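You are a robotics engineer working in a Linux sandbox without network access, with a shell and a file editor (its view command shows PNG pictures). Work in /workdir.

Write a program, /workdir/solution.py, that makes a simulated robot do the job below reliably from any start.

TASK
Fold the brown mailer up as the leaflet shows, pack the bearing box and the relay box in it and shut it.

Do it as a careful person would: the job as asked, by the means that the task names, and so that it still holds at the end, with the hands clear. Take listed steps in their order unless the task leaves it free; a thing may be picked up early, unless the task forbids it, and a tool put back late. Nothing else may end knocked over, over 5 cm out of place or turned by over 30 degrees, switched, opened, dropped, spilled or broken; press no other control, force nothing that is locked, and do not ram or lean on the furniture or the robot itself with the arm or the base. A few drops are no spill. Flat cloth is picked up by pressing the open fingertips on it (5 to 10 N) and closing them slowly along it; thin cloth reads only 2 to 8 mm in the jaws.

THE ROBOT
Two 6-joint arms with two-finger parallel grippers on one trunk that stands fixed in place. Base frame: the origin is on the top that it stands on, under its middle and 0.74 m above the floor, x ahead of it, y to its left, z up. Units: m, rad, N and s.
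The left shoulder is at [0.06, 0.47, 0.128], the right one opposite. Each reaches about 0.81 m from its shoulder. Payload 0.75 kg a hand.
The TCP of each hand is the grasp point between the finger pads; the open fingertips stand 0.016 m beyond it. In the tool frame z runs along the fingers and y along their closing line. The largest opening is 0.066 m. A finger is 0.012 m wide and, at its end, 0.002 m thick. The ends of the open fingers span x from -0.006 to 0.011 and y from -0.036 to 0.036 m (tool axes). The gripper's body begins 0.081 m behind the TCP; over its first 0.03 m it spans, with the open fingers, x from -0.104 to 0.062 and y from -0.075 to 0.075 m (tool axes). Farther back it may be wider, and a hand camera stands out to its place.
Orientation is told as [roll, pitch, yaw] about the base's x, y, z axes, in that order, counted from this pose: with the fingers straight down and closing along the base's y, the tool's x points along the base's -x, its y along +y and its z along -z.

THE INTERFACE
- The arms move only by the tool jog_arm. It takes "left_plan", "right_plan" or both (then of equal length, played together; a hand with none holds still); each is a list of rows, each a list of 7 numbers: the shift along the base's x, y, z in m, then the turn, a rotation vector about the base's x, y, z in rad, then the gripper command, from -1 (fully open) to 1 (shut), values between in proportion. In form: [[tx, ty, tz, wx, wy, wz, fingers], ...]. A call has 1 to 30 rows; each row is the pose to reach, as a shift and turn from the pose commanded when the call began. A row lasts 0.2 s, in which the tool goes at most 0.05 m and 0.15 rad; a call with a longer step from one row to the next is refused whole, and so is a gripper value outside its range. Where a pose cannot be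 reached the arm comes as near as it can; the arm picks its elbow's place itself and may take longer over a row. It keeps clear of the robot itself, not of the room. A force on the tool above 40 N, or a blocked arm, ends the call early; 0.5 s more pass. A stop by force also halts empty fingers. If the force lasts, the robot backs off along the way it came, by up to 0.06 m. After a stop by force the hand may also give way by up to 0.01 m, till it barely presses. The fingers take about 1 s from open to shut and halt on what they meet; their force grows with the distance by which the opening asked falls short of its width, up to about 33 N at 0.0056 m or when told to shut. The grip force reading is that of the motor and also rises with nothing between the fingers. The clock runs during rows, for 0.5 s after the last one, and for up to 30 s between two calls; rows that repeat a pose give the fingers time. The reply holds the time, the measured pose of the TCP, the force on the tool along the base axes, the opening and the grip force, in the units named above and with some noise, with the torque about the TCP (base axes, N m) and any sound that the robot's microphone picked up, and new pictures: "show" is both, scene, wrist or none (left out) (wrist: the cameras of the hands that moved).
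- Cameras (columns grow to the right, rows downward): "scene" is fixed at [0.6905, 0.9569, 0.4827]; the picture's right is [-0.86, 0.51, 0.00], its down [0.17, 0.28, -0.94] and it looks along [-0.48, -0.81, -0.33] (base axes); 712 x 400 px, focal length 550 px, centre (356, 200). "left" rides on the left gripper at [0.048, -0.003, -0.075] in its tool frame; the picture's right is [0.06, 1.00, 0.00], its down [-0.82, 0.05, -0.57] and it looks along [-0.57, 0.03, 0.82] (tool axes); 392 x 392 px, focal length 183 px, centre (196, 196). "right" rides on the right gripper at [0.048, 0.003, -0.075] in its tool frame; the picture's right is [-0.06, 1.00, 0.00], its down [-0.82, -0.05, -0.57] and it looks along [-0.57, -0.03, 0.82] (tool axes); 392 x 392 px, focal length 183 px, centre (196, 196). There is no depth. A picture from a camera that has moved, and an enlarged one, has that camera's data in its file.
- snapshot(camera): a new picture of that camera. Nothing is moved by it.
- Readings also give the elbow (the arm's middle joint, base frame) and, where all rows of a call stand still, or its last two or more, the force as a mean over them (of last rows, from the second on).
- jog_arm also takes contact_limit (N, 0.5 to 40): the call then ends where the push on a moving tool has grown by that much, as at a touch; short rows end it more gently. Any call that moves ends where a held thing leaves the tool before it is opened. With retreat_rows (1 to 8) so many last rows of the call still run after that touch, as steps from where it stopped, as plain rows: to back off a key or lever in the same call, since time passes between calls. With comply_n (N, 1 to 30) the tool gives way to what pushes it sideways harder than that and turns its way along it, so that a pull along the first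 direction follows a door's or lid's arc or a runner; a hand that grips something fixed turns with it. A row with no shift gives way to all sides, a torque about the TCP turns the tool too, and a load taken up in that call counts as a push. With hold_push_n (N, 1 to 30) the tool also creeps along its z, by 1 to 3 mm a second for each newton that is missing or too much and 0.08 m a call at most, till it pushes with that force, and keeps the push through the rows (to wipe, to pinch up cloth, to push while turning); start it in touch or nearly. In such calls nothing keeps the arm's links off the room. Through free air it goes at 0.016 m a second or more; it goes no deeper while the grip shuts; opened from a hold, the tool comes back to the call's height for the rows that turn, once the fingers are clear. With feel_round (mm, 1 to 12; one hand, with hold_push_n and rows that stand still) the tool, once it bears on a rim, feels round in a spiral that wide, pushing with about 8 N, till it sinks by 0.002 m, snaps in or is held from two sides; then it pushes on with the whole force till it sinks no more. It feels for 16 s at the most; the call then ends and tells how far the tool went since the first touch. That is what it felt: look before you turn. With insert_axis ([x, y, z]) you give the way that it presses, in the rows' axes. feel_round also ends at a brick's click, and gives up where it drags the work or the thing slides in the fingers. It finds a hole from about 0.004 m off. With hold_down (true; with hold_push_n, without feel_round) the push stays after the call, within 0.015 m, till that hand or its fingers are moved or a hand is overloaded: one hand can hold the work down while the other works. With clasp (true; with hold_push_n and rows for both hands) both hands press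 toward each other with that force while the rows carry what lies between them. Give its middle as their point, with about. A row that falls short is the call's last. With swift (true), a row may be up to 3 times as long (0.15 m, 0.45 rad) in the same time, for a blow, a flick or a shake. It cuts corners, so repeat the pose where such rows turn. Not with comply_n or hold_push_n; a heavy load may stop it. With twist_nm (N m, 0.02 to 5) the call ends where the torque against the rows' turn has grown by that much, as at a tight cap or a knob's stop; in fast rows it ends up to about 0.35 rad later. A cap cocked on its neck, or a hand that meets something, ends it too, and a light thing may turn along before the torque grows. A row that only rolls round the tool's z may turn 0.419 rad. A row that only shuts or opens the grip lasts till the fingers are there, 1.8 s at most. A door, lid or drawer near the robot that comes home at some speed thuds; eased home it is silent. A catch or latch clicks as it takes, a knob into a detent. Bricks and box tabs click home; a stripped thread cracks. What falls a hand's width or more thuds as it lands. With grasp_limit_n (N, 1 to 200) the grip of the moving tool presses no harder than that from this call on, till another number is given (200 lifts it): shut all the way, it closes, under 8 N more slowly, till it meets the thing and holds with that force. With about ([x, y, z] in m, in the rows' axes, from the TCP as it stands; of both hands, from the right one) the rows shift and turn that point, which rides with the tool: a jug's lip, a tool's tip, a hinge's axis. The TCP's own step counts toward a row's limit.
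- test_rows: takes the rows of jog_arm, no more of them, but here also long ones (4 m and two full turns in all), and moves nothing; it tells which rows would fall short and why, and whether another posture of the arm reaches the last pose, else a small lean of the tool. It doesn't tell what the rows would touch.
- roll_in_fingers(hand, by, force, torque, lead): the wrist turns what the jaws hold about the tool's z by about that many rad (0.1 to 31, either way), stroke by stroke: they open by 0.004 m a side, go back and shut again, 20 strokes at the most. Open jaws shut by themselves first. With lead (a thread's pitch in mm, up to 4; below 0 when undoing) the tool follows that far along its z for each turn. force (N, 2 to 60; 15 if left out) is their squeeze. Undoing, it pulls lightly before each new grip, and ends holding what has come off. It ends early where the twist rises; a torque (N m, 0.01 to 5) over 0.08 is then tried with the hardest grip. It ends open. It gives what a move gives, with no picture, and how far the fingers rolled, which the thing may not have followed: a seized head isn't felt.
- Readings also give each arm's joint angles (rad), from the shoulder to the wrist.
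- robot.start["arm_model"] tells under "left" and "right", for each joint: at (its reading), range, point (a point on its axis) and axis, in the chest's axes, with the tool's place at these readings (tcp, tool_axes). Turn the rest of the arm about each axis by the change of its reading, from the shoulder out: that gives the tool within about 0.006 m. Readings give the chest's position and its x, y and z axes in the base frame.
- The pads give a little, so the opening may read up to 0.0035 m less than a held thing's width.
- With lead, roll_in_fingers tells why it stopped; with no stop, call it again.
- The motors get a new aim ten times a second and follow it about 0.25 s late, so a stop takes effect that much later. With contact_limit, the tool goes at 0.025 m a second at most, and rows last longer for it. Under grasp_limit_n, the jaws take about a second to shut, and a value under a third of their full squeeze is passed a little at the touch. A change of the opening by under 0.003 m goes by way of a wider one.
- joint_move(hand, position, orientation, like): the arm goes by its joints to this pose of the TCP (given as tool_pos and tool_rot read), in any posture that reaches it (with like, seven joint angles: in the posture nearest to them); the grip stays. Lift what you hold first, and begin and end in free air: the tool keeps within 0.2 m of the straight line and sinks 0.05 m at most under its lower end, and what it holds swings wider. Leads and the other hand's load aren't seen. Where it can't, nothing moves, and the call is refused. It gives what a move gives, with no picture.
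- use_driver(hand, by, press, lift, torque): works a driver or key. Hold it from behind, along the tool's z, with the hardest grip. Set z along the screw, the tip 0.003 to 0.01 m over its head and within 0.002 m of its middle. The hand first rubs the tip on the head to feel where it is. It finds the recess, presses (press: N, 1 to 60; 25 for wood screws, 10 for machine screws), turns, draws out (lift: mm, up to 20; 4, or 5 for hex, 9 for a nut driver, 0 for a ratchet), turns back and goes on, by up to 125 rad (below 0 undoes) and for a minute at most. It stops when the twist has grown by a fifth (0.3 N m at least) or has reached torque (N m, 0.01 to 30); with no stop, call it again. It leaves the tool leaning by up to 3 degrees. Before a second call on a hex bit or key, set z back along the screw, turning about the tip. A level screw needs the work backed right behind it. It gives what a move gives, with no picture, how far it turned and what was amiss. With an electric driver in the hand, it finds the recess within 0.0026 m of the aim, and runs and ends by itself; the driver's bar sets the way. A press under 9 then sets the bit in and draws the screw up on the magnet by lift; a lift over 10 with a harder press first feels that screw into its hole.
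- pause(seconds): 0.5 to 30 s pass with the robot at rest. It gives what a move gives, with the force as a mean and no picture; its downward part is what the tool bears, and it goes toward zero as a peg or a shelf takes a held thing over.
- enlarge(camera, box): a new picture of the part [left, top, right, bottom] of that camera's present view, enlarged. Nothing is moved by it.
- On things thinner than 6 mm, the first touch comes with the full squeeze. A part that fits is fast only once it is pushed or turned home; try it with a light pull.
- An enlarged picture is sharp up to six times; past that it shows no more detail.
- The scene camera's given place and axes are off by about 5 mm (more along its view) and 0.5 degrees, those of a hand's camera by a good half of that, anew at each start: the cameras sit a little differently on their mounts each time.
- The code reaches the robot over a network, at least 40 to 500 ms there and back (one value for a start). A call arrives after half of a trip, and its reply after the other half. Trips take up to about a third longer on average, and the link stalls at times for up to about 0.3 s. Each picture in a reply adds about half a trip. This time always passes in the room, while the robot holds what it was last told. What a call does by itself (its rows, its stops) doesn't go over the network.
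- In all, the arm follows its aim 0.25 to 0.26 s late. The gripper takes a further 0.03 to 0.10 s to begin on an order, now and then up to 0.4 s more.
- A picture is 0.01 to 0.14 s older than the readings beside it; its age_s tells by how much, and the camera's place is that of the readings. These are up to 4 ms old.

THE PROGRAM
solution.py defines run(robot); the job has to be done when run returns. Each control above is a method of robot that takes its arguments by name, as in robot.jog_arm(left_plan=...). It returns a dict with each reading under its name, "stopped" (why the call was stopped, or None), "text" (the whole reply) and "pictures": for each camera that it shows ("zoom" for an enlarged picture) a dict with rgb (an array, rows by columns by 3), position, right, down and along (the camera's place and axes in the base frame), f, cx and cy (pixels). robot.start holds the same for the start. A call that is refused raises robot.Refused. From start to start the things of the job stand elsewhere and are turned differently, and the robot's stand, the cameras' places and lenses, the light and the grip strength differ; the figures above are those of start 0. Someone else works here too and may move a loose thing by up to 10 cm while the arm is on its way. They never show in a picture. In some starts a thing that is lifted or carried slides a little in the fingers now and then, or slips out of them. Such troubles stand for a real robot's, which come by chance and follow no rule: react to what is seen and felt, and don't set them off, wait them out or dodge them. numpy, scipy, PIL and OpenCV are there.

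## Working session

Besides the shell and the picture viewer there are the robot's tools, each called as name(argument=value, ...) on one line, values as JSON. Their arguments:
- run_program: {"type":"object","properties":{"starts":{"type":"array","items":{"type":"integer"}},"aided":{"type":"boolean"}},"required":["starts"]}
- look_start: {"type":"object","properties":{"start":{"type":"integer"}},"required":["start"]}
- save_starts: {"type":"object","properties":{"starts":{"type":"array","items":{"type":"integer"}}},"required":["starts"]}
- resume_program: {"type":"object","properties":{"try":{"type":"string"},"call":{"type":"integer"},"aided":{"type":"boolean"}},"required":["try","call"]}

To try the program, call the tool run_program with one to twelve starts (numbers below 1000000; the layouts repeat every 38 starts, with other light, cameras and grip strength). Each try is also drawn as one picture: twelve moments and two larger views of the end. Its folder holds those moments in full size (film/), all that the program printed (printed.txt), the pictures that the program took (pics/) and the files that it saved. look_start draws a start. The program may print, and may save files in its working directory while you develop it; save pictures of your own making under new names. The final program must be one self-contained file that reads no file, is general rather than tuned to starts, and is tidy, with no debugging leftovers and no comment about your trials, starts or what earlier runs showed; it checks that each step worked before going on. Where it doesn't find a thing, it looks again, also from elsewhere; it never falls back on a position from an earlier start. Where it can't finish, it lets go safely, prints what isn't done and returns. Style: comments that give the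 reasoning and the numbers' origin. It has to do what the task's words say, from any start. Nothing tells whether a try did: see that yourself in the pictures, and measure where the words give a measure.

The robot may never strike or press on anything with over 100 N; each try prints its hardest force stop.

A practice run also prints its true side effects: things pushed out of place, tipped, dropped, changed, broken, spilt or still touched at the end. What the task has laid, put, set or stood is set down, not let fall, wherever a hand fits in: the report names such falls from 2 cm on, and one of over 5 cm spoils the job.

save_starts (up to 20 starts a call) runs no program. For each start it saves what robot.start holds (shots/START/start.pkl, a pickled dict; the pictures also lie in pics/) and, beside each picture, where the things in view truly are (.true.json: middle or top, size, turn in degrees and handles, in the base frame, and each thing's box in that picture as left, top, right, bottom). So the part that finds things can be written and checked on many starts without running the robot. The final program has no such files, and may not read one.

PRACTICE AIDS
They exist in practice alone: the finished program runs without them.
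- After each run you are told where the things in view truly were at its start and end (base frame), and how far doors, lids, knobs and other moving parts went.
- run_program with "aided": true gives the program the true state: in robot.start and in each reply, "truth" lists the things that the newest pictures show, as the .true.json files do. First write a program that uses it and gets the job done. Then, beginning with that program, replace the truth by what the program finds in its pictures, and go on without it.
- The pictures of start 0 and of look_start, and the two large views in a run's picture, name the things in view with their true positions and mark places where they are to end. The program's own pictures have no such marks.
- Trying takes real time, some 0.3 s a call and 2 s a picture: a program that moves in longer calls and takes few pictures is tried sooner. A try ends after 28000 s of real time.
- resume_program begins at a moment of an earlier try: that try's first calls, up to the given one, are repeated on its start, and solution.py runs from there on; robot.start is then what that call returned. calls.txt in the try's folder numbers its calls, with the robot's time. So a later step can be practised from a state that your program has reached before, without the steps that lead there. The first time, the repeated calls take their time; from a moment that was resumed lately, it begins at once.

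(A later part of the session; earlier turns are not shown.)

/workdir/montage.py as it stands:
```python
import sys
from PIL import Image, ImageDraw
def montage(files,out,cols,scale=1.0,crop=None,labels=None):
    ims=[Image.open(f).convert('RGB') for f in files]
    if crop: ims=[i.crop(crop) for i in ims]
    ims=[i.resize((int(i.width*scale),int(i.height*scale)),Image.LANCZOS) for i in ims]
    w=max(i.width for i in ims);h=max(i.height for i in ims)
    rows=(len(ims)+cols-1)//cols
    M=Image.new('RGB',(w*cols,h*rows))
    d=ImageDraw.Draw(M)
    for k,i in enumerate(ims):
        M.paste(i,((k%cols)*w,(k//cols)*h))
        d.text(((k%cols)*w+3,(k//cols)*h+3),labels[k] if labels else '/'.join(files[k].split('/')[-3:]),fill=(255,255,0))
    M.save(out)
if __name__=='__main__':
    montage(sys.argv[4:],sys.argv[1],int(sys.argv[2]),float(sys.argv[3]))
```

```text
truly, parts that move: brown mailer left front ear turns from 90 (shut) to 0 (open) degrees: -0 at the start, -29.1 to 156.3 on the way, 89.5 at the end; brown mailer left wall top turns from 90 (shut) to 0 (open) degrees: 0 at the start, 0 to 94.5 on the way, 93.6 at the end; brown mailer left inner wall turns from 90 (shut) to 0 (open) degrees: 0 at the start, 0 to 110.6 on the way, 85.7 at the end; brown mailer left outer wall turns from 90 (shut) to 0 (open) degrees: -0 at the start, -0.2 to 90.5 on the way, 89.5 at the end; brown mailer left back ear turns from 90 (shut) to 0 (open) degrees: 0 at the start, 0 to 172 on the way, 89.5 at the end; brown mailer front wall turns from 90 (shut) to 0 (open) degrees: 0 at the start, 0 to 148.7 on the way, 91.2 at the end; brown mailer right front ear turns from 90 (shut) to 0 (open) degrees: -0 at the start, -29.1 to 157.1 on the way, 89.5 at the end; brown mailer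 back wall turns from 90 (shut) to 0 (open) degrees: -0 at the start, -0.1 to 92.6 on the way, 89.3 at the end
The mailer is folded, packed and shut.

start 3809: the program ran to its end; ended at 838 s after 439 calls; force stops 0; side effects: none; picture: runs/089_start3809/film.png
truly, at the start (base frame, m): brown mailer middle [0.178, -0.018, 0.002], turned 53.0 degrees; bearing box middle [0.105, -0.254, 0.008], turned 98.0 degrees; brown mailer inside top [0.175, -0.016, 0.003], turned 53.0 degrees; relay box middle [-0.006, 0.265, 0.009], turned -6.0 degrees; brown mailer right front ear middle [0.312, 0.024, 0.002], turned to -0.0 degrees (shut 90.0, open 0.0); brown mailer right inner wall middle [0.291, 0.133, 0.002], turned to 0.0 degrees (shut 90.0, open 0.0); brown mailer right wall top middle [0.271, 0.107, 0.002], turned to 0.0 degrees (shut 90.0, open 0.0); brown mailer right outer wall middle [0.252, 0.081, 0.002], turned to -0.0 degrees (shut 90.0, open 0.0); brown mailer left front ear middle [0.176, -0.158, 0.002], turned to -0.0 degrees (shut 90.0, open 0.0); brown mailer front wall middle [0.245, -0.068, 0.002], turned to 0.0 degrees (shut 90.0, open 0.0); brown mailer right back ear middle [0.18, 0.122, 0.002], turned to 0.0 degrees (shut 90.0, open 0.0); brown mailer left outer wall middle [0.105, -0.117, 0.002], turned to -0.0 degrees (shut 90.0, open 0.0); brown mailer back wall middle [0.111, 0.032, 0.002], turned to -0.0 degrees (shut 90.0, open 0.0); brown mailer left inner wall middle [0.066, -0.169, 0.002], turned to 0.0 degrees (shut 90.0, open 0.0); brown mailer right lid wing middle [0.107, 0.164, 0.002], turned to 0.0 degrees (shut 90.0, open 0.0); brown mailer lid middle [0.045, 0.081, 0.002], turned to -0.0 degrees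 (shut 90.0, open 0.0)
truly, at the end (base frame, m): brown mailer middle [0.208, -0.001, 0.002], turned 88.0 degrees; brown mailer left wall top middle [0.205, -0.091, 0.06], turned to 92.8 degrees (shut 90.0, open 0.0); brown mailer right wall top middle [0.211, 0.089, 0.06], turned to 92.5 degrees (shut 90.0, open 0.0); brown mailer left outer wall middle [0.205, -0.094, 0.031], turned to 89.5 degrees (shut 90.0, open 0.0); brown mailer left lid wing middle [0.203, -0.081, 0.037], turned to 94.8 degrees (shut 90.0, open 0.0); brown mailer right outer wall middle [0.211, 0.093, 0.031], turned to 89.5 degrees (shut 90.0, open 0.0); brown mailer left inner wall middle [0.205, -0.087, 0.031], turned to 86.5 degrees (shut 90.0, open 0.0); brown mailer right lid wing middle [0.208, 0.079, 0.037], turned to 94.9 degrees (shut 90.0, open 0.0); brown mailer right inner wall middle [0.211, 0.085, 0.031], turned to 86.8 degrees (shut 90.0, open 0.0); brown mailer lid middle [0.206, -0.001, 0.059], turned to 92.8 degrees (shut 90.0, open 0.0); brown mailer tuck flap middle [0.258, -0.003, 0.03], turned to 86.6 degrees (shut 90.0, open 0.0); brown mailer front wall middle [0.261, -0.003, 0.031], turned to 91.2 degrees (shut 90.0, open 0.0); brown mailer back wall middle [0.154, 0.001, 0.031], turned to 89.4 degrees (shut 90.0, open 0.0)
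truly, parts that move: brown mailer right front ear turns from 90 (shut) to 0 (open) degrees: -0 at the start, -33.9 to 157 on the way, 89.5 at the end; brown mailer right inner wall turns from 90 (shut) to 0 (open) degrees: 0 at the start, 0 to 110.3 on the way, 86.8 at the end; brown mailer right wall top turns from 90 (shut) to 0 (open) degrees: 0 at the start, 0 to 98.2 on the way, 92.5 at the end; brown mailer right outer wall turns from 90 (shut) to 0 (open) degrees: -0 at the start, -0.2 to 90.5 on the way, 89.5 at the end; brown mailer left front ear turns from 90 (shut) to 0 (open) degrees: -0 at the start, -33.9 to 158.1 on the way, 89.5 at the end; brown mailer front wall turns from 90 (shut) to 0 (open) degrees: 0 at the start, 0 to 149.8 on the way, 91.2 at the end; brown mailer right back ear turns from 90 (shut) to 0 (open) degrees: 0 at the start, 0 to 172 on the way, 89.5 at the end; brown mailer left outer wall turns from 90 (shut) to 0 (open) degrees: -0 at the start, -0.2 to 90.5 on the way, 89.5 at the end
The mailer is folded, packed and shut.

start 3812: the program ran to its end; ended at 995 s after 425 calls; force stops 0; side effects: none; picture: runs/089_start3812/film.png
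truly, at the start (base frame, m): brown mailer middle [0.24, -0.014, 0.002], turned 106.0 degrees; bearing box middle [0.084, -0.242, 0.008], turned 87.0 degrees; brown mailer inside top [0.236, -0.015, 0.003], turned 106.0 degrees; relay box middle [0.071, 0.168, 0.009], turned 19.0 degrees; brown mailer left inner wall middle [0.293, -0.194, 0.002], turned to 0.0 degrees (shut 90.0, open 0.0); brown mailer left wall top middle [0.284, -0.163, 0.002], turned to 0.0 degrees (shut 90.0, open 0.0); brown mailer left front ear middle [0.35, -0.099, 0.002], turned to -0.0 degrees (shut 90.0, open 0.0); brown mailer left outer wall middle [0.274, -0.132, 0.002], turned to -0.0 degrees (shut 90.0, open 0.0); brown mailer right front ear middle [0.286, 0.119, 0.002], turned to -0.0 degrees (shut 90.0, open 0.0); brown mailer front wall middle [0.319, 0.01, 0.002], turned to 0.0 degrees (shut 90.0, open 0.0); brown mailer left back ear middle [0.193, -0.146, 0.002], turned to 0.0 degrees (shut 90.0, open 0.0); brown mailer right outer wall middle [0.205, 0.104, 0.002], turned to -0.0 degrees (shut 90.0, open 0.0); brown mailer right wall top middle [0.195, 0.136, 0.002], turned to 0.0 degrees (shut 90.0, open 0.0); brown mailer right inner wall middle [0.186, 0.167, 0.002], turned to 0.0 degrees (shut 90.0, open 0.0); brown mailer right back ear middle [0.129, 0.072, 0.002], turned to 0.0 degrees (shut 90.0, open 0.0); brown mailer left lid wing middle [0.11, -0.16, 0.002], turned to 0.0 degrees (shut 90.0, open 0.0)
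truly, at the end (base frame, m): brown mailer middle [0.216, 0.002, 0.002], turned 88.0 degrees; brown mailer right wall top middle [0.219, 0.092, 0.06], turned to 93.0 degrees (shut 90.0, open 0.0); brown mailer left wall top middle [0.212, -0.088, 0.06], turned to 94.7 degrees (shut 90.0, open 0.0); brown mailer right outer wall middle [0.219, 0.096, 0.031], turned to 89.5 degrees (shut 90.0, open 0.0); brown mailer right lid wing middle [0.217, 0.082, 0.037], turned to 95.2 degrees (shut 90.0, open 0.0); brown mailer left outer wall middle [0.212, -0.091, 0.031], turned to 89.6 degrees (shut 90.0, open 0.0); brown mailer right inner wall middle [0.219, 0.088, 0.031], turned to 86.3 degrees (shut 90.0, open 0.0); brown mailer left lid wing middle [0.211, -0.077, 0.037], turned to 96.7 degrees (shut 90.0, open 0.0); brown mailer left inner wall middle [0.212, -0.084, 0.031], turned to 84.6 degrees (shut 90.0, open 0.0); brown mailer lid middle [0.214, 0.002, 0.058], turned to 92.4 degrees (shut 90.0, open 0.0); brown mailer back wall middle [0.162, 0.004, 0.031], turned to 90.0 degrees (shut 90.0, open 0.0); brown mailer tuck flap middle [0.266, 0.0, 0.03], turned to 87.1 degrees (shut 90.0, open 0.0); brown mailer front wall middle [0.269, 0.0, 0.031], turned to 90.5 degrees (shut 90.0, open 0.0); leaflet middle [-0.181, -0.055, 0.133], turned 97.0 degrees
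truly, parts that move: brown mailer left inner wall turns from 90 (shut) to 0 (open) degrees: 0 at the start, 0 to 111.1 on the way, 84.6 at the end; brown mailer left wall top turns from 90 (shut) to 0 (open) degrees: 0 at the start, 0 to 94.9 on the way, 94.7 at the end; brown mailer left front ear turns from 90 (shut) to 0 (open) degrees: -0 at the start, -27.8 to 157.9 on the way, 89.5 at the end; brown mailer left outer wall turns from 90 (shut) to 0 (open) degrees: -0 at the start, -0.2 to 90.8 on the way, 89.6 at the end; brown mailer right front ear turns from 90 (shut) to 0 (open) degrees: -0 at the start, -27.8 to 158.2 on the way, 89.5 at the end; brown mailer front wall turns from 90 (shut) to 0 (open) degrees: 0 at the start, 0 to 148.4 on the way, 90.5 at the end; brown mailer left back ear turns from 90 (shut) to 0 (open) degrees: 0 at the start, 0 to 172 on the way, 89.5 at the end; brown mailer right outer wall turns from 90 (shut) to 0 (open) degrees: -0 at the start, -0.2 to 90.5 on the way, 89.5 at the end
The mailer is folded, packed and shut.

start 3815: the program ran to its end; ended at 902 s after 418 calls; force stops 0; side effects: none; picture: runs/089_start3815/film.png
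truly, at the start (base frame, m): brown mailer middle [0.168, -0.023, 0.002], turned 90.0 degrees; bearing box middle [0.031, -0.185, 0.008], turned 96.0 degrees; brown mailer inside top [0.164, -0.023, 0.003], turned 90.0 degrees; relay box middle [0.049, 0.185, 0.009], turned -166.0 degrees; brown mailer right front ear middle [0.25, 0.09, 0.002], turned to -0.0 degrees (shut 90.0, open 0.0); brown mailer front wall middle [0.251, -0.023, 0.002], turned to 0.0 degrees (shut 90.0, open 0.0); brown mailer right outer wall middle [0.168, 0.1, 0.002], turned to -0.0 degrees (shut 90.0, open 0.0); brown mailer right wall top middle [0.168, 0.133, 0.002], turned to 0.0 degrees (shut 90.0, open 0.0); brown mailer left front ear middle [0.249, -0.137, 0.002], turned to -0.0 degrees (shut 90.0, open 0.0); brown mailer right inner wall middle [0.168, 0.165, 0.002], turned to 0.0 degrees (shut 90.0, open 0.0); brown mailer left wall top middle [0.167, -0.179, 0.002], turned to 0.0 degrees (shut 90.0, open 0.0); brown mailer left inner wall middle [0.167, -0.211, 0.002], turned to 0.0 degrees (shut 90.0, open 0.0); brown mailer left outer wall middle [0.167, -0.146, 0.002], turned to -0.0 degrees (shut 90.0, open 0.0); brown mailer right back ear middle [0.086, 0.091, 0.002], turned to 0.0 degrees (shut 90.0, open 0.0); brown mailer back wall middle [0.084, -0.023, 0.002], turned to -0.0 degrees (shut 90.0, open 0.0); brown mailer left back ear middle [0.085, -0.137, 0.002], turned to 0.0 degrees (shut 90.0, open 0.0)
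truly, at the end (base frame, m): brown mailer left wall top middle [0.225, -0.091, 0.06], turned to 93.4 degrees (shut 90.0, open 0.0); brown mailer right wall top middle [0.236, 0.089, 0.061], turned to 88.2 degrees (shut 90.0, open 0.0); brown mailer left outer wall middle [0.225, -0.095, 0.031], turned to 89.5 degrees (shut 90.0, open 0.0); brown mailer left lid wing middle [0.224, -0.081, 0.037], turned to 95.1 degrees (shut 90.0, open 0.0); brown mailer right outer wall middle [0.236, 0.092, 0.031], turned to 89.5 degrees (shut 90.0, open 0.0); brown mailer left inner wall middle [0.225, -0.088, 0.031], turned to 85.9 degrees (shut 90.0, open 0.0); brown mailer right lid wing middle [0.234, 0.079, 0.037], turned to 95.1 degrees (shut 90.0, open 0.0); brown mailer right inner wall middle [0.236, 0.085, 0.032], turned to 91.1 degrees (shut 90.0, open 0.0); brown mailer lid middle [0.229, -0.001, 0.059], turned to 92.0 degrees (shut 90.0, open 0.0); brown mailer tuck flap middle [0.281, -0.004, 0.031], turned to 87.5 degrees (shut 90.0, open 0.0); brown mailer front wall middle [0.284, -0.005, 0.031], turned to 90.4 degrees (shut 90.0, open 0.0); brown mailer back wall middle [0.177, 0.002, 0.031], turned to 90.1 degrees (shut 90.0, open 0.0)
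truly, parts that move: brown mailer right front ear turns from 90 (shut) to 0 (open) degrees: -0 at the start, -31.6 to 158.3 on the way, 89.5 at the end; brown mailer front wall turns from 90 (shut) to 0 (open) degrees: 0 at the start, 0 to 149.3 on the way, 90.4 at the end; brown mailer right outer wall turns from 90 (shut) to 0 (open) degrees: -0 at the start, -0.2 to 90.5 on the way, 89.5 at the end; brown mailer right wall top turns from 90 (shut) to 0 (open) degrees: 0 at the start, 0 to 98.1 on the way, 88.2 at the end; brown mailer left front ear turns from 90 (shut) to 0 (open) degrees: -0 at the start, -31.6 to 159.3 on the way, 89.5 at the end; brown mailer right inner wall turns from 90 (shut) to 0 (open) degrees: 0 at the start, 0 to 110.6 on the way, 91.1 at the end; brown mailer left wall top turns from 90 (shut) to 0 (open) degrees: 0 at the start, 0 to 94.5 on the way, 93.4 at the end; brown mailer left inner wall turns from 90 (shut) to 0 (open) degrees: 0 at the start, 0 to 110.7 on the way, 85.9 at the end
The mailer is folded, packed and shut.

start 3818: the program ran to its end; ended at 562 s after 247 calls; force stops 2, the hardest at 40 N; side effects: spares mailer flap is still touched; picture: runs/089_start3818/film.png
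truly, at the start (base frame, m): brown mailer middle [0.132, 0.017, 0.002], turned 103.0 degrees; bearing box middle [0.0, -0.206, 0.008], turned -62.0 degrees; brown mailer inside top [0.128, 0.016, 0.003], turned 103.0 degrees; relay box middle [0.006, 0.328, 0.009], turned -145.0 degrees; brown mailer front wall middle [0.213, 0.036, 0.002], turned to 0.0 degrees (shut 90.0, open 0.0); brown mailer left front ear middle [0.237, -0.075, 0.002], turned to -0.0 degrees (shut 90.0, open 0.0); brown mailer left outer wall middle [0.159, -0.103, 0.002], turned to -0.0 degrees (shut 90.0, open 0.0); brown mailer right front ear middle [0.186, 0.146, 0.002], turned to -0.0 degrees (shut 90.0, open 0.0); brown mailer left wall top middle [0.167, -0.135, 0.002], turned to 0.0 degrees (shut 90.0, open 0.0); brown mailer left inner wall middle [0.174, -0.166, 0.002], turned to 0.0 degrees (shut 90.0, open 0.0); brown mailer right outer wall middle [0.104, 0.137, 0.002], turned to -0.0 degrees (shut 90.0, open 0.0); brown mailer back wall middle [0.05, -0.002, 0.002], turned to -0.0 degrees (shut 90.0, open 0.0); brown mailer left back ear middle [0.077, -0.112, 0.002], turned to 0.0 degrees (shut 90.0, open 0.0); brown mailer right wall top middle [0.097, 0.169, 0.002], turned to 0.0 degrees (shut 90.0, open 0.0); brown mailer right inner wall middle [0.089, 0.2, 0.002], turned to 0.0 degrees (shut 90.0, open 0.0); brown mailer right back ear middle [0.026, 0.109, 0.002], turned to 0.0 degrees (shut 90.0, open 0.0)
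truly, at the end (base frame, m): brown mailer middle [0.293, -0.002, 0.019], turned 85.0 degrees; bearing box middle [0.0, -0.206, 0.008], turned -62.0 degrees; brown mailer inside top [0.288, -0.001, 0.02], turned 85.0 degrees; relay box middle [0.006, 0.328, 0.009], turned -145.0 degrees; brown mailer left inner wall middle [0.275, -0.188, 0.028], turned to 14.5 degrees (shut 90.0, open 0.0); brown mailer left front ear middle [0.309, -0.091, 0.061], turned to 94.1 degrees (shut 90.0, open 0.0); brown mailer right back ear middle [0.225, 0.092, 0.03], turned to 95.0 degrees (shut 90.0, open 0.0); brown mailer left wall top middle [0.28, -0.157, 0.02], turned to 0.3 degrees (shut 90.0, open 0.0); brown mailer right inner wall middle [0.305, 0.185, 0.027], turned to 14.8 degrees (shut 90.0, open 0.0); brown mailer right front ear middle [0.323, 0.085, 0.061], turned to 92.9 degrees (shut 90.0, open 0.0); brown mailer left back ear middle [0.211, -0.084, 0.03], turned to 93.7 degrees (shut 90.0, open 0.0); brown mailer left outer wall middle [0.283, -0.124, 0.02], turned to 0.8 degrees (shut 90.0, open 0.0); brown mailer right wall top middle [0.305, 0.154, 0.02], turned to 0.5 degrees (shut 90.0, open 0.0); brown mailer right lid wing middle [0.141, 0.114, 0.026], turned to 0.5 degrees (shut 90.0, open 0.0); brown mailer right outer wall middle [0.302, 0.121, 0.02], turned to 0.2 degrees (shut 90.0, open 0.0); brown mailer left lid wing middle [0.125, -0.092, 0.026], turned to 0.6 degrees (shut 90.0, open 0.0)
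truly, parts that move: brown mailer front wall turns from 90 (shut) to 0 (open) degrees: 0 at the start, 0 to 148.1 on the way, 79.8 at the end; brown mailer left front ear turns from 90 (shut) to 0 (open) degrees: -0 at the start, -27.8 to 158 on the way, 94.1 at the end; brown mailer left outer wall turns from 90 (shut) to 0 (open) degrees: -0 at the start, -0.2 to 3.9 on the way, 0.8 at the end; brown mailer right front ear turns from 90 (shut) to 0 (open) degrees: -0 at the start, -27.8 to 157.2 on the way, 92.9 at the end; brown mailer left wall top turns from 90 (shut) to 0 (open) degrees: 0 at the start, 0 to 6 on the way, 0.3 at the end; brown mailer left inner wall turns from 90 (shut) to 0 (open) degrees: 0 at the start, 0 to 39.5 on the way, 14.5 at the end; brown mailer right outer wall turns from 90 (shut) to 0 (open) degrees: -0 at the start, -0.2 to 1 on the way, 0.2 at the end; brown mailer back wall turns from 90 (shut) to 0 (open) degrees: -0 at the start, -0 to 70.5 on the way, 28.9 at the end
Stopped: the mailer was not found in the expected shape. Not done: raise the back wall; roll the left side wall; roll the right side wall; set the tray straight; pack the boxes; fold the wings; fold the tuck flap; lower the lid; tuck the flap in; press the mailer shut.

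start 3821: the program ran to its end; ended at 911 s after 430 calls; force stops 0; side effects: none; picture: runs/089_start3821/film.png
truly, at the start (base frame, m): brown mailer middle [0.212, 0.045, 0.002], turned 83.0 degrees; bearing box middle [0.106, -0.31, 0.008], turned 97.0 degrees; brown mailer inside top [0.208, 0.046, 0.003], turned 83.0 degrees; relay box middle [0.11, 0.305, 0.009], turned 19.0 degrees; brown mailer left front ear middle [0.28, -0.078, 0.002], turned to -0.0 degrees (shut 90.0, open 0.0); brown mailer front wall middle [0.295, 0.035, 0.002], turned to 0.0 degrees (shut 90.0, open 0.0); brown mailer left outer wall middle [0.197, -0.077, 0.002], turned to -0.0 degrees (shut 90.0, open 0.0); brown mailer left wall top middle [0.193, -0.11, 0.002], turned to 0.0 degrees (shut 90.0, open 0.0); brown mailer left inner wall middle [0.189, -0.142, 0.002], turned to 0.0 degrees (shut 90.0, open 0.0); brown mailer left back ear middle [0.117, -0.058, 0.002], turned to 0.0 degrees (shut 90.0, open 0.0); brown mailer back wall middle [0.129, 0.055, 0.002], turned to -0.0 degrees (shut 90.0, open 0.0); brown mailer right front ear middle [0.308, 0.148, 0.002], turned to -0.0 degrees (shut 90.0, open 0.0); brown mailer right inner wall middle [0.235, 0.232, 0.002], turned to 0.0 degrees (shut 90.0, open 0.0); brown mailer right outer wall middle [0.227, 0.167, 0.002], turned to -0.0 degrees (shut 90.0, open 0.0); brown mailer right wall top middle [0.231, 0.2, 0.002], turned to 0.0 degrees (shut 90.0, open 0.0); brown mailer left lid wing middle [0.035, -0.037, 0.002], turned to 0.0 degrees (shut 90.0, open 0.0)
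truly, at the end (base frame, m): brown mailer middle [0.218, -0.004, 0.002], turned 87.0 degrees; brown mailer left wall top middle [0.213, -0.094, 0.06], turned to 93.5 degrees (shut 90.0, open 0.0); brown mailer right wall top middle [0.222, 0.086, 0.06], turned to 92.9 degrees (shut 90.0, open 0.0); brown mailer left outer wall middle [0.213, -0.097, 0.031], turned to 89.5 degrees (shut 90.0, open 0.0); brown mailer left lid wing middle [0.211, -0.084, 0.037], turned to 95.2 degrees (shut 90.0, open 0.0); brown mailer right outer wall middle [0.222, 0.09, 0.031], turned to 89.5 degrees (shut 90.0, open 0.0); brown mailer left inner wall middle [0.214, -0.09, 0.031], turned to 85.7 degrees (shut 90.0, open 0.0); brown mailer right lid wing middle [0.219, 0.076, 0.037], turned to 95.4 degrees (shut 90.0, open 0.0); brown mailer right inner wall middle [0.222, 0.083, 0.031], turned to 86.4 degrees (shut 90.0, open 0.0); brown mailer lid middle [0.215, -0.004, 0.059], turned to 92.8 degrees (shut 90.0, open 0.0); brown mailer tuck flap middle [0.268, -0.006, 0.031], turned to 86.6 degrees (shut 90.0, open 0.0); brown mailer front wall middle [0.271, -0.006, 0.031], turned to 91.2 degrees (shut 90.0, open 0.0); brown mailer back wall middle [0.163, -0.001, 0.031], turned to 89.3 degrees (shut 90.0, open 0.0); leaflet middle [-0.199, 0.055, 0.133], turned 89.0 degrees
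truly, parts that move: brown mailer left front ear turns from 90 (shut) to 0 (open) degrees: -0 at the start, -27.8 to 159.1 on the way, 89.5 at the end; brown mailer front wall turns from 90 (shut) to 0 (open) degrees: 0 at the start, 0 to 148.4 on the way, 91.2 at the end; brown mailer left outer wall turns from 90 (shut) to 0 (open) degrees: -0 at the start, -0.2 to 90.6 on the way, 89.5 at the end; brown mailer left wall top turns from 90 (shut) to 0 (open) degrees: 0 at the start, 0 to 95.4 on the way, 93.5 at the end; brown mailer left inner wall turns from 90 (shut) to 0 (open) degrees: 0 at the start, 0 to 110.8 on the way, 85.7 at the end; brown mailer left back ear turns from 90 (shut) to 0 (open) degrees: 0 at the start, 0 to 172 on the way, 89.5 at the end; brown mailer back wall turns from 90 (shut) to 0 (open) degrees: -0 at the start, -0.1 to 92.6 on the way, 89.3 at the end; brown mailer right front ear turns from 90 (shut) to 0 (open) degrees: -0 at the start, -27.8 to 157.5 on the way, 89.5 at the end
The mailer is folded, packed and shut.

start 3824: the program ran to its end; ended at 1143 s after 532 calls; force stops 0; side effects: none; picture: runs/089_start3824/film.png
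truly, at the start (base frame, m): brown mailer middle [0.215, 0.056, 0.002], turned 81.0 degrees; bearing box middle [0.029, -0.282, 0.008], turned -16.0 degrees; brown mailer inside top [0.211, 0.057, 0.003], turned 81.0 degrees; relay box middle [0.172, 0.332, 0.009], turned 53.0 degrees; brown mailer left front ear middle [0.278, -0.069, 0.002], turned to -0.0 degrees (shut 90.0, open 0.0); brown mailer front wall middle [0.297, 0.043, 0.002], turned to 0.0 degrees (shut 90.0, open 0.0); brown mailer right inner wall middle [0.245, 0.242, 0.002], turned to 0.0 degrees (shut 90.0, open 0.0); brown mailer right wall top middle [0.24, 0.21, 0.002], turned to 0.0 degrees (shut 90.0, open 0.0); brown mailer right front ear middle [0.314, 0.156, 0.002], turned to -0.0 degrees (shut 90.0, open 0.0); brown mailer left outer wall middle [0.196, -0.065, 0.002], turned to -0.0 degrees (shut 90.0, open 0.0); brown mailer right outer wall middle [0.235, 0.178, 0.002], turned to -0.0 degrees (shut 90.0, open 0.0); brown mailer left wall top middle [0.191, -0.098, 0.002], turned to 0.0 degrees (shut 90.0, open 0.0); brown mailer left inner wall middle [0.186, -0.129, 0.002], turned to 0.0 degrees (shut 90.0, open 0.0); brown mailer right back ear middle [0.152, 0.181, 0.002], turned to 0.0 degrees (shut 90.0, open 0.0); brown mailer left back ear middle [0.116, -0.043, 0.002], turned to 0.0 degrees (shut 90.0, open 0.0); brown mailer back wall middle [0.133, 0.07, 0.002], turned to -0.0 degrees (shut 90.0, open 0.0)
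truly, at the end (base frame, m): brown mailer middle [0.223, -0.002, 0.002], turned 86.0 degrees; brown mailer left wall top middle [0.217, -0.092, 0.06], turned to 93.3 degrees (shut 90.0, open 0.0); brown mailer right wall top middle [0.229, 0.088, 0.061], turned to 88.9 degrees (shut 90.0, open 0.0); brown mailer left outer wall middle [0.217, -0.095, 0.031], turned to 89.5 degrees (shut 90.0, open 0.0); brown mailer left lid wing middle [0.215, -0.082, 0.037], turned to 95.2 degrees (shut 90.0, open 0.0); brown mailer left inner wall middle [0.217, -0.088, 0.031], turned to 86.0 degrees (shut 90.0, open 0.0); brown mailer right outer wall middle [0.229, 0.091, 0.031], turned to 89.5 degrees (shut 90.0, open 0.0); brown mailer right lid wing middle [0.226, 0.078, 0.037], turned to 95.3 degrees (shut 90.0, open 0.0); brown mailer right inner wall middle [0.229, 0.084, 0.032], turned to 90.5 degrees (shut 90.0, open 0.0); brown mailer lid middle [0.221, -0.002, 0.059], turned to 92.8 degrees (shut 90.0, open 0.0); brown mailer tuck flap middle [0.273, -0.005, 0.031], turned to 86.6 degrees (shut 90.0, open 0.0); brown mailer front wall middle [0.276, -0.005, 0.031], turned to 91.2 degrees (shut 90.0, open 0.0); brown mailer back wall middle [0.169, 0.002, 0.031], turned to 89.3 degrees (shut 90.0, open 0.0); leaflet middle [-0.195, 0.062, 0.133], turned 83.0 degrees
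truly, parts that move: brown mailer left front ear turns from 90 (shut) to 0 (open) degrees: -0 at the start, -30.8 to 158 on the way, 89.5 at the end; brown mailer front wall turns from 90 (shut) to 0 (open) degrees: 0 at the start, 0 to 149.1 on the way, 91.2 at the end; brown mailer right inner wall turns from 90 (shut) to 0 (open) degrees: 0 at the start, 0 to 101.8 on the way, 90.5 at the end; brown mailer right wall top turns from 90 (shut) to 0 (open) degrees: 0 at the start, 0 to 97.5 on the way, 88.9 at the end; brown mailer right front ear turns from 90 (shut) to 0 (open) degrees: -0 at the start, -30.8 to 158.3 on the way, 89.5 at the end; brown mailer left outer wall turns from 90 (shut) to 0 (open) degrees: -0 at the start, -0.2 to 90.6 on the way, 89.5 at the end; brown mailer right outer wall turns from 90 (shut) to 0 (open) degrees: -0 at the start, -0.2 to 90.6 on the way, 89.5 at the end; brown mailer left wall top turns from 90 (shut) to 0 (open) degrees: 0 at the start, 0 to 94.5 on the way, 93.3 at the end
The mailer is folded, packed and shut.

start 3827: the program ran to its end; ended at 864 s after 424 calls; force stops 0; side effects: none; picture: runs/089_start3827/film.png
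truly, at the start (base frame, m): brown mailer middle [0.266, 0.057, 0.002], turned 100.0 degrees; bearing box middle [0.11, -0.208, 0.008], turned 150.0 degrees; brown mailer inside top [0.263, 0.056, 0.003], turned 100.0 degrees; relay box middle [0.05, 0.243, 0.009], turned 49.0 degrees; brown mailer left wall top middle [0.292, -0.097, 0.002], turned to 0.0 degrees (shut 90.0, open 0.0); brown mailer left inner wall middle [0.298, -0.129, 0.002], turned to 0.0 degrees (shut 90.0, open 0.0); brown mailer left front ear middle [0.366, -0.041, 0.002], turned to -0.0 degrees (shut 90.0, open 0.0); brown mailer left outer wall middle [0.287, -0.064, 0.002], turned to -0.0 degrees (shut 90.0, open 0.0); brown mailer right front ear middle [0.329, 0.183, 0.002], turned to -0.0 degrees (shut 90.0, open 0.0); brown mailer right outer wall middle [0.246, 0.178, 0.002], turned to -0.0 degrees (shut 90.0, open 0.0); brown mailer right wall top middle [0.241, 0.211, 0.002], turned to 0.0 degrees (shut 90.0, open 0.0); brown mailer left back ear middle [0.204, -0.069, 0.002], turned to 0.0 degrees (shut 90.0, open 0.0); brown mailer right inner wall middle [0.235, 0.242, 0.002], turned to 0.0 degrees (shut 90.0, open 0.0); brown mailer front wall middle [0.349, 0.071, 0.002], turned to 0.0 degrees (shut 90.0, open 0.0); brown mailer right back ear middle [0.167, 0.155, 0.002], turned to 0.0 degrees (shut 90.0, open 0.0); brown mailer back wall middle [0.184, 0.043, 0.002], turned to -0.0 degrees (shut 90.0, open 0.0)
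truly, at the end (base frame, m): brown mailer right wall top middle [0.221, 0.09, 0.06], turned to 94.2 degrees (shut 90.0, open 0.0); brown mailer left wall top middle [0.218, -0.091, 0.06], turned to 94.8 degrees (shut 90.0, open 0.0); brown mailer left outer wall middle [0.218, -0.094, 0.031], turned to 89.6 degrees (shut 90.0, open 0.0); brown mailer right outer wall middle [0.221, 0.093, 0.031], turned to 89.6 degrees (shut 90.0, open 0.0); brown mailer left lid wing middle [0.215, -0.081, 0.037], turned to 94.9 degrees (shut 90.0, open 0.0); brown mailer right lid wing middle [0.219, 0.08, 0.037], turned to 94.9 degrees (shut 90.0, open 0.0); brown mailer left inner wall middle [0.218, -0.087, 0.031], turned to 84.5 degrees (shut 90.0, open 0.0); brown mailer right inner wall middle [0.221, 0.086, 0.031], turned to 85.1 degrees (shut 90.0, open 0.0); brown mailer lid middle [0.217, 0.0, 0.059], turned to 92.8 degrees (shut 90.0, open 0.0); brown mailer tuck flap middle [0.27, -0.001, 0.03], turned to 86.6 degrees (shut 90.0, open 0.0); brown mailer front wall middle [0.273, -0.002, 0.031], turned to 91.1 degrees (shut 90.0, open 0.0); brown mailer back wall middle [0.165, 0.001, 0.031], turned to 89.4 degrees (shut 90.0, open 0.0); leaflet middle [-0.173, 0.091, 0.133], turned 93.0 degrees
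truly, parts that move: brown mailer left wall top turns from 90 (shut) to 0 (open) degrees: 0 at the start, 0 to 95.2 on the way, 94.8 at the end; brown mailer left inner wall turns from 90 (shut) to 0 (open) degrees: 0 at the start, 0 to 110.1 on the way, 84.5 at the end; brown mailer left front ear turns from 90 (shut) to 0 (open) degrees: -0 at the start, -31.2 to 158.4 on the way, 89.5 at the end; brown mailer left outer wall turns from 90 (shut) to 0 (open) degrees: -0 at the start, -0.2 to 90.5 on the way, 89.6 at the end; brown mailer right front ear turns from 90 (shut) to 0 (open) degrees: -0 at the start, -31.2 to 158.4 on the way, 89.5 at the end; brown mailer right outer wall turns from 90 (shut) to 0 (open) degrees: -0 at the start, -0.2 to 90.6 on the way, 89.6 at the end; brown mailer right wall top turns from 90 (shut) to 0 (open) degrees: 0 at the start, 0 to 97.9 on the way, 94.2 at the end; brown mailer left back ear turns from 90 (shut) to 0 (open) degrees: 0 at the start, 0 to 172 on the way, 89.5 at the end
The mailer is folded, packed and shut.

start 3830: the program ran to its end; ended at 951 s after 469 calls; force stops 0; side effects: none; picture: runs/089_start3830/film.png
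truly, at the start (base frame, m): brown mailer middle [0.219, -0.001, 0.002], turned 59.0 degrees; bearing box middle [0.164, -0.282, 0.008], turned 140.0 degrees; brown mailer inside top [0.216, 0.001, 0.003], turned 59.0 degrees; relay box middle [0.156, 0.267, 0.009], turned 128.0 degrees; brown mailer right wall top middle [0.299, 0.133, 0.002], turned to 0.0 degrees (shut 90.0, open 0.0); brown mailer right inner wall middle [0.315, 0.161, 0.002], turned to 0.0 degrees (shut 90.0, open 0.0); brown mailer right outer wall middle [0.282, 0.105, 0.002], turned to -0.0 degrees (shut 90.0, open 0.0); brown mailer right front ear middle [0.348, 0.055, 0.002], turned to -0.0 degrees (shut 90.0, open 0.0); brown mailer right back ear middle [0.207, 0.139, 0.002], turned to 0.0 degrees (shut 90.0, open 0.0); brown mailer front wall middle [0.291, -0.043, 0.002], turned to 0.0 degrees (shut 90.0, open 0.0); brown mailer left front ear middle [0.232, -0.141, 0.002], turned to -0.0 degrees (shut 90.0, open 0.0); brown mailer back wall middle [0.147, 0.042, 0.002], turned to -0.0 degrees (shut 90.0, open 0.0); brown mailer right lid wing middle [0.129, 0.173, 0.002], turned to 0.0 degrees (shut 90.0, open 0.0); brown mailer left outer wall middle [0.156, -0.107, 0.002], turned to -0.0 degrees (shut 90.0, open 0.0); brown mailer left wall top middle [0.14, -0.135, 0.002], turned to 0.0 degrees (shut 90.0, open 0.0); brown mailer left inner wall middle [0.123, -0.163, 0.002], turned to 0.0 degrees (shut 90.0, open 0.0)
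truly, at the end (base frame, m): brown mailer middle [0.211, -0.001, 0.002], turned 87.0 degrees; brown mailer left wall top middle [0.205, -0.092, 0.061], turned to 88.2 degrees (shut 90.0, open 0.0); brown mailer right wall top middle [0.216, 0.089, 0.06], turned to 91.4 degrees (shut 90.0, open 0.0); brown mailer right outer wall middle [0.216, 0.092, 0.031], turned to 89.5 degrees (shut 90.0, open 0.0); brown mailer left outer wall middle [0.205, -0.095, 0.031], turned to 89.5 degrees (shut 90.0, open 0.0); brown mailer left lid wing middle [0.204, -0.081, 0.037], turned to 94.7 degrees (shut 90.0, open 0.0); brown mailer right lid wing middle [0.214, 0.079, 0.037], turned to 94.2 degrees (shut 90.0, open 0.0); brown mailer left inner wall middle [0.205, -0.088, 0.032], turned to 91.1 degrees (shut 90.0, open 0.0); brown mailer right inner wall middle [0.216, 0.085, 0.031], turned to 87.9 degrees (shut 90.0, open 0.0); brown mailer lid middle [0.209, -0.001, 0.059], turned to 92.0 degrees (shut 90.0, open 0.0); brown mailer tuck flap middle [0.261, -0.005, 0.031], turned to 87.5 degrees (shut 90.0, open 0.0); brown mailer front wall middle [0.264, -0.005, 0.031], turned to 90.5 degrees (shut 90.0, open 0.0); brown mailer back wall middle [0.157, 0.002, 0.031], turned to 90.0 degrees (shut 90.0, open 0.0)
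truly, parts that move: brown mailer right wall top turns from 90 (shut) to 0 (open) degrees: 0 at the start, 0 to 97.8 on the way, 91.4 at the end; brown mailer right inner wall turns from 90 (shut) to 0 (open) degrees: 0 at the start, 0 to 109.2 on the way, 87.9 at the end; brown mailer right outer wall turns from 90 (shut) to 0 (open) degrees: -0 at the start, -0.2 to 90.6 on the way, 89.5 at the end; brown mailer right front ear turns from 90 (shut) to 0 (open) degrees: -0 at the start, -28.4 to 158.2 on the way, 89.5 at the end; brown mailer right back ear turns from 90 (shut) to 0 (open) degrees: 0 at the start, 0 to 172 on the way, 89.5 at the end; brown mailer front wall turns from 90 (shut) to 0 (open) degrees: 0 at the start, 0 to 148.6 on the way, 90.5 at the end; brown mailer left front ear turns from 90 (shut) to 0 (open) degrees: -0 at the start, -28.4 to 158.5 on the way, 89.5 at the end; brown mailer back wall turns from 90 (shut) to 0 (open) degrees: -0 at the start, -0.1 to 92.6 on the way, 90 at the end
The mailer is folded, packed and shut.

start 3833: the program ran to its end; ended at 626 s after 322 calls; force stops 0; side effects: none; picture: runs/089_start3833/film.png
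truly, at the start (base frame, m): brown mailer middle [0.223, -0.076, 0.002], turned 105.0 degrees; bearing box middle [0.219, -0.383, 0.008], turned -54.0 degrees; brown mailer inside top [0.219, -0.077, 0.003], turned 105.0 degrees; relay box middle [0.092, 0.198, 0.009], turned 95.0 degrees; brown mailer right front ear middle [0.273, 0.055, 0.002], turned to -0.0 degrees (shut 90.0, open 0.0); brown mailer front wall middle [0.303, -0.054, 0.002], turned to 0.0 degrees (shut 90.0, open 0.0); brown mailer right outer wall middle [0.191, 0.043, 0.002], turned to -0.0 degrees (shut 90.0, open 0.0); brown mailer right wall top middle [0.183, 0.075, 0.002], turned to 0.0 degrees (shut 90.0, open 0.0); brown mailer right inner wall middle [0.174, 0.106, 0.002], turned to 0.0 degrees (shut 90.0, open 0.0); brown mailer left inner wall middle [0.272, -0.257, 0.002], turned to 0.0 degrees (shut 90.0, open 0.0); brown mailer left front ear middle [0.332, -0.164, 0.002], turned to -0.0 degrees (shut 90.0, open 0.0); brown mailer right back ear middle [0.114, 0.013, 0.002], turned to 0.0 degrees (shut 90.0, open 0.0); brown mailer back wall middle [0.142, -0.097, 0.002], turned to -0.0 degrees (shut 90.0, open 0.0); brown mailer left wall top middle [0.263, -0.226, 0.002], turned to 0.0 degrees (shut 90.0, open 0.0); brown mailer left outer wall middle [0.255, -0.194, 0.002], turned to -0.0 degrees (shut 90.0, open 0.0); brown mailer left back ear middle [0.173, -0.207, 0.002], turned to 0.0 degrees (shut 90.0, open 0.0)
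truly, at the end (base frame, m): brown mailer middle [0.21, -0.001, 0.002], turned 90.0 degrees; bearing box middle [0.147, -0.424, 0.008], turned -53.0 degrees; brown mailer inside top [0.206, -0.001, 0.003], turned 90.0 degrees; relay box middle [0.092, 0.198, 0.009], turned 95.0 degrees; brown mailer left lid wing middle [0.145, -0.104, 0.113], turned to 0.6 degrees (shut 90.0, open 0.0); brown mailer right lid wing middle [0.145, 0.103, 0.113], turned to 0.7 degrees (shut 90.0, open 0.0); brown mailer left wall top middle [0.21, -0.091, 0.061], turned to 87.9 degrees (shut 90.0, open 0.0); brown mailer right wall top middle [0.21, 0.09, 0.061], turned to 88.9 degrees (shut 90.0, open 0.0); brown mailer left outer wall middle [0.21, -0.094, 0.031], turned to 89.5 degrees (shut 90.0, open 0.0); brown mailer left front ear middle [0.242, -0.091, 0.031], turned to 89.4 degrees (shut 90.0, open 0.0); brown mailer left inner wall middle [0.21, -0.087, 0.032], turned to 91.4 degrees (shut 90.0, open 0.0); brown mailer left back ear middle [0.177, -0.091, 0.032], turned to 89.4 degrees (shut 90.0, open 0.0); brown mailer right outer wall middle [0.21, 0.093, 0.031], turned to 89.5 degrees (shut 90.0, open 0.0); brown mailer right front ear middle [0.243, 0.089, 0.031], turned to 89.4 degrees (shut 90.0, open 0.0); brown mailer right inner wall middle [0.21, 0.086, 0.032], turned to 90.4 degrees (shut 90.0, open 0.0); brown mailer right back ear middle [0.177, 0.09, 0.032], turned to 89.4 degrees (shut 90.0, open 0.0)
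truly, parts that move: brown mailer right front ear turns from 90 (shut) to 0 (open) degrees: -0 at the start, -27.8 to 158.4 on the way, 89.4 at the end; brown mailer front wall turns from 90 (shut) to 0 (open) degrees: 0 at the start, 0 to 148.3 on the way, 86.3 at the end; brown mailer right outer wall turns from 90 (shut) to 0 (open) degrees: -0 at the start, -0.2 to 90.5 on the way, 89.5 at the end; brown mailer right wall top turns from 90 (shut) to 0 (open) degrees: 0 at the start, 0 to 97.9 on the way, 88.9 at the end; brown mailer right inner wall turns from 90 (shut) to 0 (open) degrees: 0 at the start, 0 to 109.2 on the way, 90.4 at the end; brown mailer left inner wall turns from 90 (shut) to 0 (open) degrees: 0 at the start, 0 to 110.8 on the way, 91.4 at the end; brown mailer left front ear turns from 90 (shut) to 0 (open) degrees: -0 at the start, -27.8 to 158.9 on the way, 89.4 at the end; brown mailer right back ear turns from 90 (shut) to 0 (open) degrees: 0 at the start, 0 to 172 on the way, 89.4 at the end
Stopped: the hands keep being stopped. Not done: pack the boxes; fold the wings; fold the tuck flap; lower the lid; tuck the flap in; press the mailer shut.
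```

```bash
cd /workdir; awk 'NR>=195{printf "%s:%s:%s ",$1,$2,substr($4,1,3)}' runs/089_start3818/calls.txt; echo; python3 montage.py /tmp/m.png 3 0.7 $(ls runs/089_start3818/pics/*zoom.png | tail -11 | head -9); sed -n '/---- the small boxes/,/---- the blank/p' src/p4_job.py
```

```text
195:392.5:sna 196:392.8:enl 197:395.2:jog 198:398.4:jog 199:401.8:jog 200:402.0:sna 201:402.4:enl 202:406.7:jog 203:409.8:jog 204:414.6:jog 205:414.9:enl 206:426.6:jog 207:429.3:jog 208:430.8:jog 209:432.1:jog 210:434.0:jog 211:435.6:jog 212:435.8:sna 213:436.2:enl 214:439.2:jog 215:442.8:jog 216:443.0:sna 217:443.4:sna 218:443.8:enl 219:461.3:jog 220:464.8:jog 221:468.3:jog 222:468.5:sna 223:468.9:enl 224:479.1:jog 225:479.5:sna 226:479.8:enl 227:490.6:jog 228:490.9:sna 229:491.3:enl 230:502.8:jog 231:505.5:jog 232:511.8:jog 233:515.0:jog 234:516.1:jog 235:518.4:jog 236:520.4:jog 237:520.6:sna 238:521.0:enl 239:532.0:jog 240:532.3:sna 241:532.6:enl 242:543.8:jog 243:544.0:sna 244:544.4:enl 245:555.5:jog 246:557.5:jog 247:561.6:jog 
    # ---- the small boxes

    @staticmethod
    def on_box(arm, item, place):
        """Shut fingertips on a box on the table, the gripper's long side away from the lid."""
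        # Near the shoulder the hand leans away from it, or the gripper would meet the arm's base.
        away = lifted(place) - arm.points[0] * (1, 1, 0)
        lean = np.clip((260 - norm(away)) / 3, 0, 42) * unit(away) @ BENCH[:3, :3]
        x, y, _ = carry(inverse(BENCH), lifted(place)) + lean / 4
        return Goal(x * arm.side, y, item.size[2] + 2, -90 if y > 60 else 90, lean[0] * arm.side, lean[1], 0)

    def sight(self, arm, item, goal):
        """Look for a box from this goal. The hand goes there high up and wide of the lid."""
        def zone(spots):
            return (abs(spots - (170, 310 * arm.side)) < (290, 210)).all(-1)

        last, way = self.here(arm, BENCH), []
        if norm((goal.place - last.place)[:2]) > 40 or abs(goal.spin - last.spin) > 30:
            way = [last.but(z=max(last.z, 100))] + [g.but(x=max(g.x, 230), z=125) for g in (last, goal)]
        self.go({arm: way + [goal]}, 150, dwell=1, trim=0.7, frame=BENCH)
        return find_item(self.hand_view(arm), item, zone)

    def find(self, item):
        """Spot a box from afar, then measure it from close above, where the hand stays."""
        first, place = self.seen[item]
        lookouts = (Goal(230, -20, 130, -90, -12), Goal(230, 100, 130, -90, -15),
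                    Goal(250, -110, 150, -90, -15), Goal(210, 20, 150))
        for arm in (first, self.other(first)):
            for lookout in (None, *lookouts):
                if lookout:
                    found = self.sight(arm, item, lookout)
                    place = found and found.place
                for _ in range(3):
                    if place is not None:
                        found = self.sight(arm, item, self.on_box(arm, item, place).by(z=45, gap=OPEN))
                        if found and found.misfit < SHARP and norm(found.place - place) < 30:
                            self.seen[item] = arm, found.place
                            return arm, found
                        place = found and found.place
                place = None
        raise Failed("the %s was not found" % item.name)

    def slide(self, arm, route, frame):
        """Slide a box under a fingertip: the pad grips its top better than the ground does."""
        self.press({arm: route[0]}, (0, 0, -9), frame)
        for start, end in zip(route, route[1:]):
            drag = 3 * unit(end.place - start.place) - 9 * Z_AXIS
            self.go({arm: [start.toward(end, share).but(spin=route[0].spin, push=drag)
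                           for share in (0.2, 1)]}, 60, dwell=1, frame=frame)
        self.lift([arm], 40, frame)

    def shift(self, arm, item, places):
        self.slide(arm, [self.on_box(arm, item, place) for place in places], BENCH)
        self.seen[item] = arm, places[-1]

    def clear_way(self, target):
        """Slide aside any box that lies where the blank or the fingers will pass."""
        frames = [part_way(self.mailer.frame, target, share) for share in np.linspace(0, 1, 30)]
        frames += [on_table(x, 0, 90) for x in np.linspace(min(200, target[0, 3]), 335, 8)]
        free = np.ones((1200, 1200), np.uint8)      # mm, with the base's origin in the middle
        for frame in frames:
            for outline in Mailer(frame).outlines():
                cv2.fillPoly(free, [np.int32(outline[:, 1::-1] + 600)], 0)
        room = cv2.distanceTransform(free, cv2.DIST_L2, 5)
        for item, side in zip(ITEMS, (-1, 1)):
            self.seen[item] = self.left if side * self.mailer.frame[1, 0] > 0 else self.right, None
            for _ in range(5):
                arm, (_, place, _) = self.find(item)
                if room[tuple(np.int32(place + 600))] > 46:     # half a diagonal and 10 mm
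                    break
                spots = grid(np.arange(min(place[0], self.first_x - 70), max(place[0], self.first_x + 90), 5),
                             arm.side * np.arange(170, 390, 5))
                lack = np.maximum(0, 64 - room[tuple(np.int32(spots + 600).T)])
                lack += np.maximum(0, 170 - norm(spots - arm.points[0, :2]))
                self.shift(arm, item, [place, spots[np.argmin(norm(spots - place) + 10 * lack)]])
            else:
                raise Failed("the %s lies in the way" % item.name)
            self.go({arm: [arm.goal.but(z=110), Goal(230, 0, 125, arm.goal.spin)]}, 150, frame=BENCH)
            self.stand_back([arm])

    def pack(self):
        """Put each box in the nearer free half; one that is missed or lost is sought anew."""
        side = self.seen[ITEMS[0]][0].side
        for item, x in zip(ITEMS, (BERTH * side, -BERTH * side)):
            for _ in range(8):
                arm = self.pick(item)
                if arm:
                    self.put_in(arm, item, x * arm.side)
                    if self.settle(arm, item, x * arm.side):
                        break
            else:
                raise Failed("the %s is not packed" % item.name)

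    def pick(self, item):
        """Bring a box beside the tray and grip it across its width; gives the hand, or None."""
        arm, found = self.find(item)
        spot = carry(BENCH, (PICK_SPOT[0] * arm.side, PICK_SPOT[1], 0))[:2]
        if norm(found.place - spot) > 30:
            # A box that lies behind the lid's wing goes outward first.
            corner = [(found.place[0], spot[1])] if abs(found.place[1]) < abs(spot[1]) - 15 else []
            self.shift(arm, item, [found.place, *corner, spot])
            return None
        period = 90 if item.size[0] == item.size[1] else 180

        def grasp(sighting, spin):
            x, y, _ = carry(inverse(BENCH), lifted(sighting.place))
            spin += wrap((sighting.yaw - 90) * arm.side - spin, period)
            # Gripped 3 mm off its middle, the box will leave more room for the flap.
            return Goal(x * arm.side - 3 * cos(spin), y - 3 * sin(spin), 3, spin)

        goal = grasp(found, 90)
        again = self.sight(arm, item, goal.by(z=40))
        if not again or again.misfit > SHARP or norm(again.place - found.place) > 15:
            return None
        goal = grasp(again, goal.spin)
        self.go({arm: [goal.by(z=22), goal, goal.but(gap=0)]}, 60, dwell=3, frame=BENCH)
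        if self.holds(arm, item):
            return arm
        self.go({arm: [self.here(arm, BENCH, gap=OPEN), goal.by(z=60)]}, frame=BENCH)
        return None

    @staticmethod
    def holds(arm, item):
        """The pads give, so the opening reads up to 3.5 mm less than the box's width."""
        return -5 < arm.width - item.size[1] < 3

    def put_in(self, arm, item, x):
        """Carry the box low, lift it just over the wall and set it down in its half of the tray."""
        down = Goal(x, 0, 5, 90, gap=0)
        self.go({arm: [self.here(arm).by(z=14), Goal(215, -5, 17, 90, gap=0), Goal(160, -5, 17, 90, gap=0)]},
                trim=0.7)
        if self.holds(arm, item):
            self.go({arm: [down.but(x=145, y=-5, z=80), down.but(y=-5, z=80), down.but(z=25)]}, trim=0.7)
        if self.holds(arm, item):
            self.go({arm: down}, 25)
        release = self.here(arm, gap=item.size[1] + 9)
        self.go({arm: release}, dwell=2)
        self.go({arm: [release.by(z=20), release.but(y=-6, z=95)]})

    def settle(self, arm, item, x):
        """Look into the tray and nudge the box clear of where wings and flap go; False if not there."""
        def local(spots):
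            return carry(inverse(self.mailer.frame), lifted(spots))[..., :2] * (arm.side, 1)

        above, berth = Goal(x, -6, 95, 90), np.array([x, 3])
        for last in (False, False, True):
            self.go({arm: [arm.goal.but(z=95), above]}, dwell=1)
            self.look([arm], move=False)
            found = find_item(self.views[0], item, lambda spots: (abs(local(spots)) < (88, 56)).all(-1), 3)
            if last or not found or norm(local(found.place) - berth) < 7.5:
                break
            place = local(found.place)
            top = Goal(*np.clip(place, (-55, -22), (55, 28)), item.size[2] + 3, 90, 0, -15, 0)
            self.hold(self.other(arm))      # or the tray would slide along
            self.slide(arm, [top, top.by(*(berth - place))], self.mailer.frame)
            self.let_go(self.other(arm))
        self.go({arm: above.but(x=160, y=-30, z=130)})
        self.stand_back([arm])
        return bool(found)

    # ---- the blank
```

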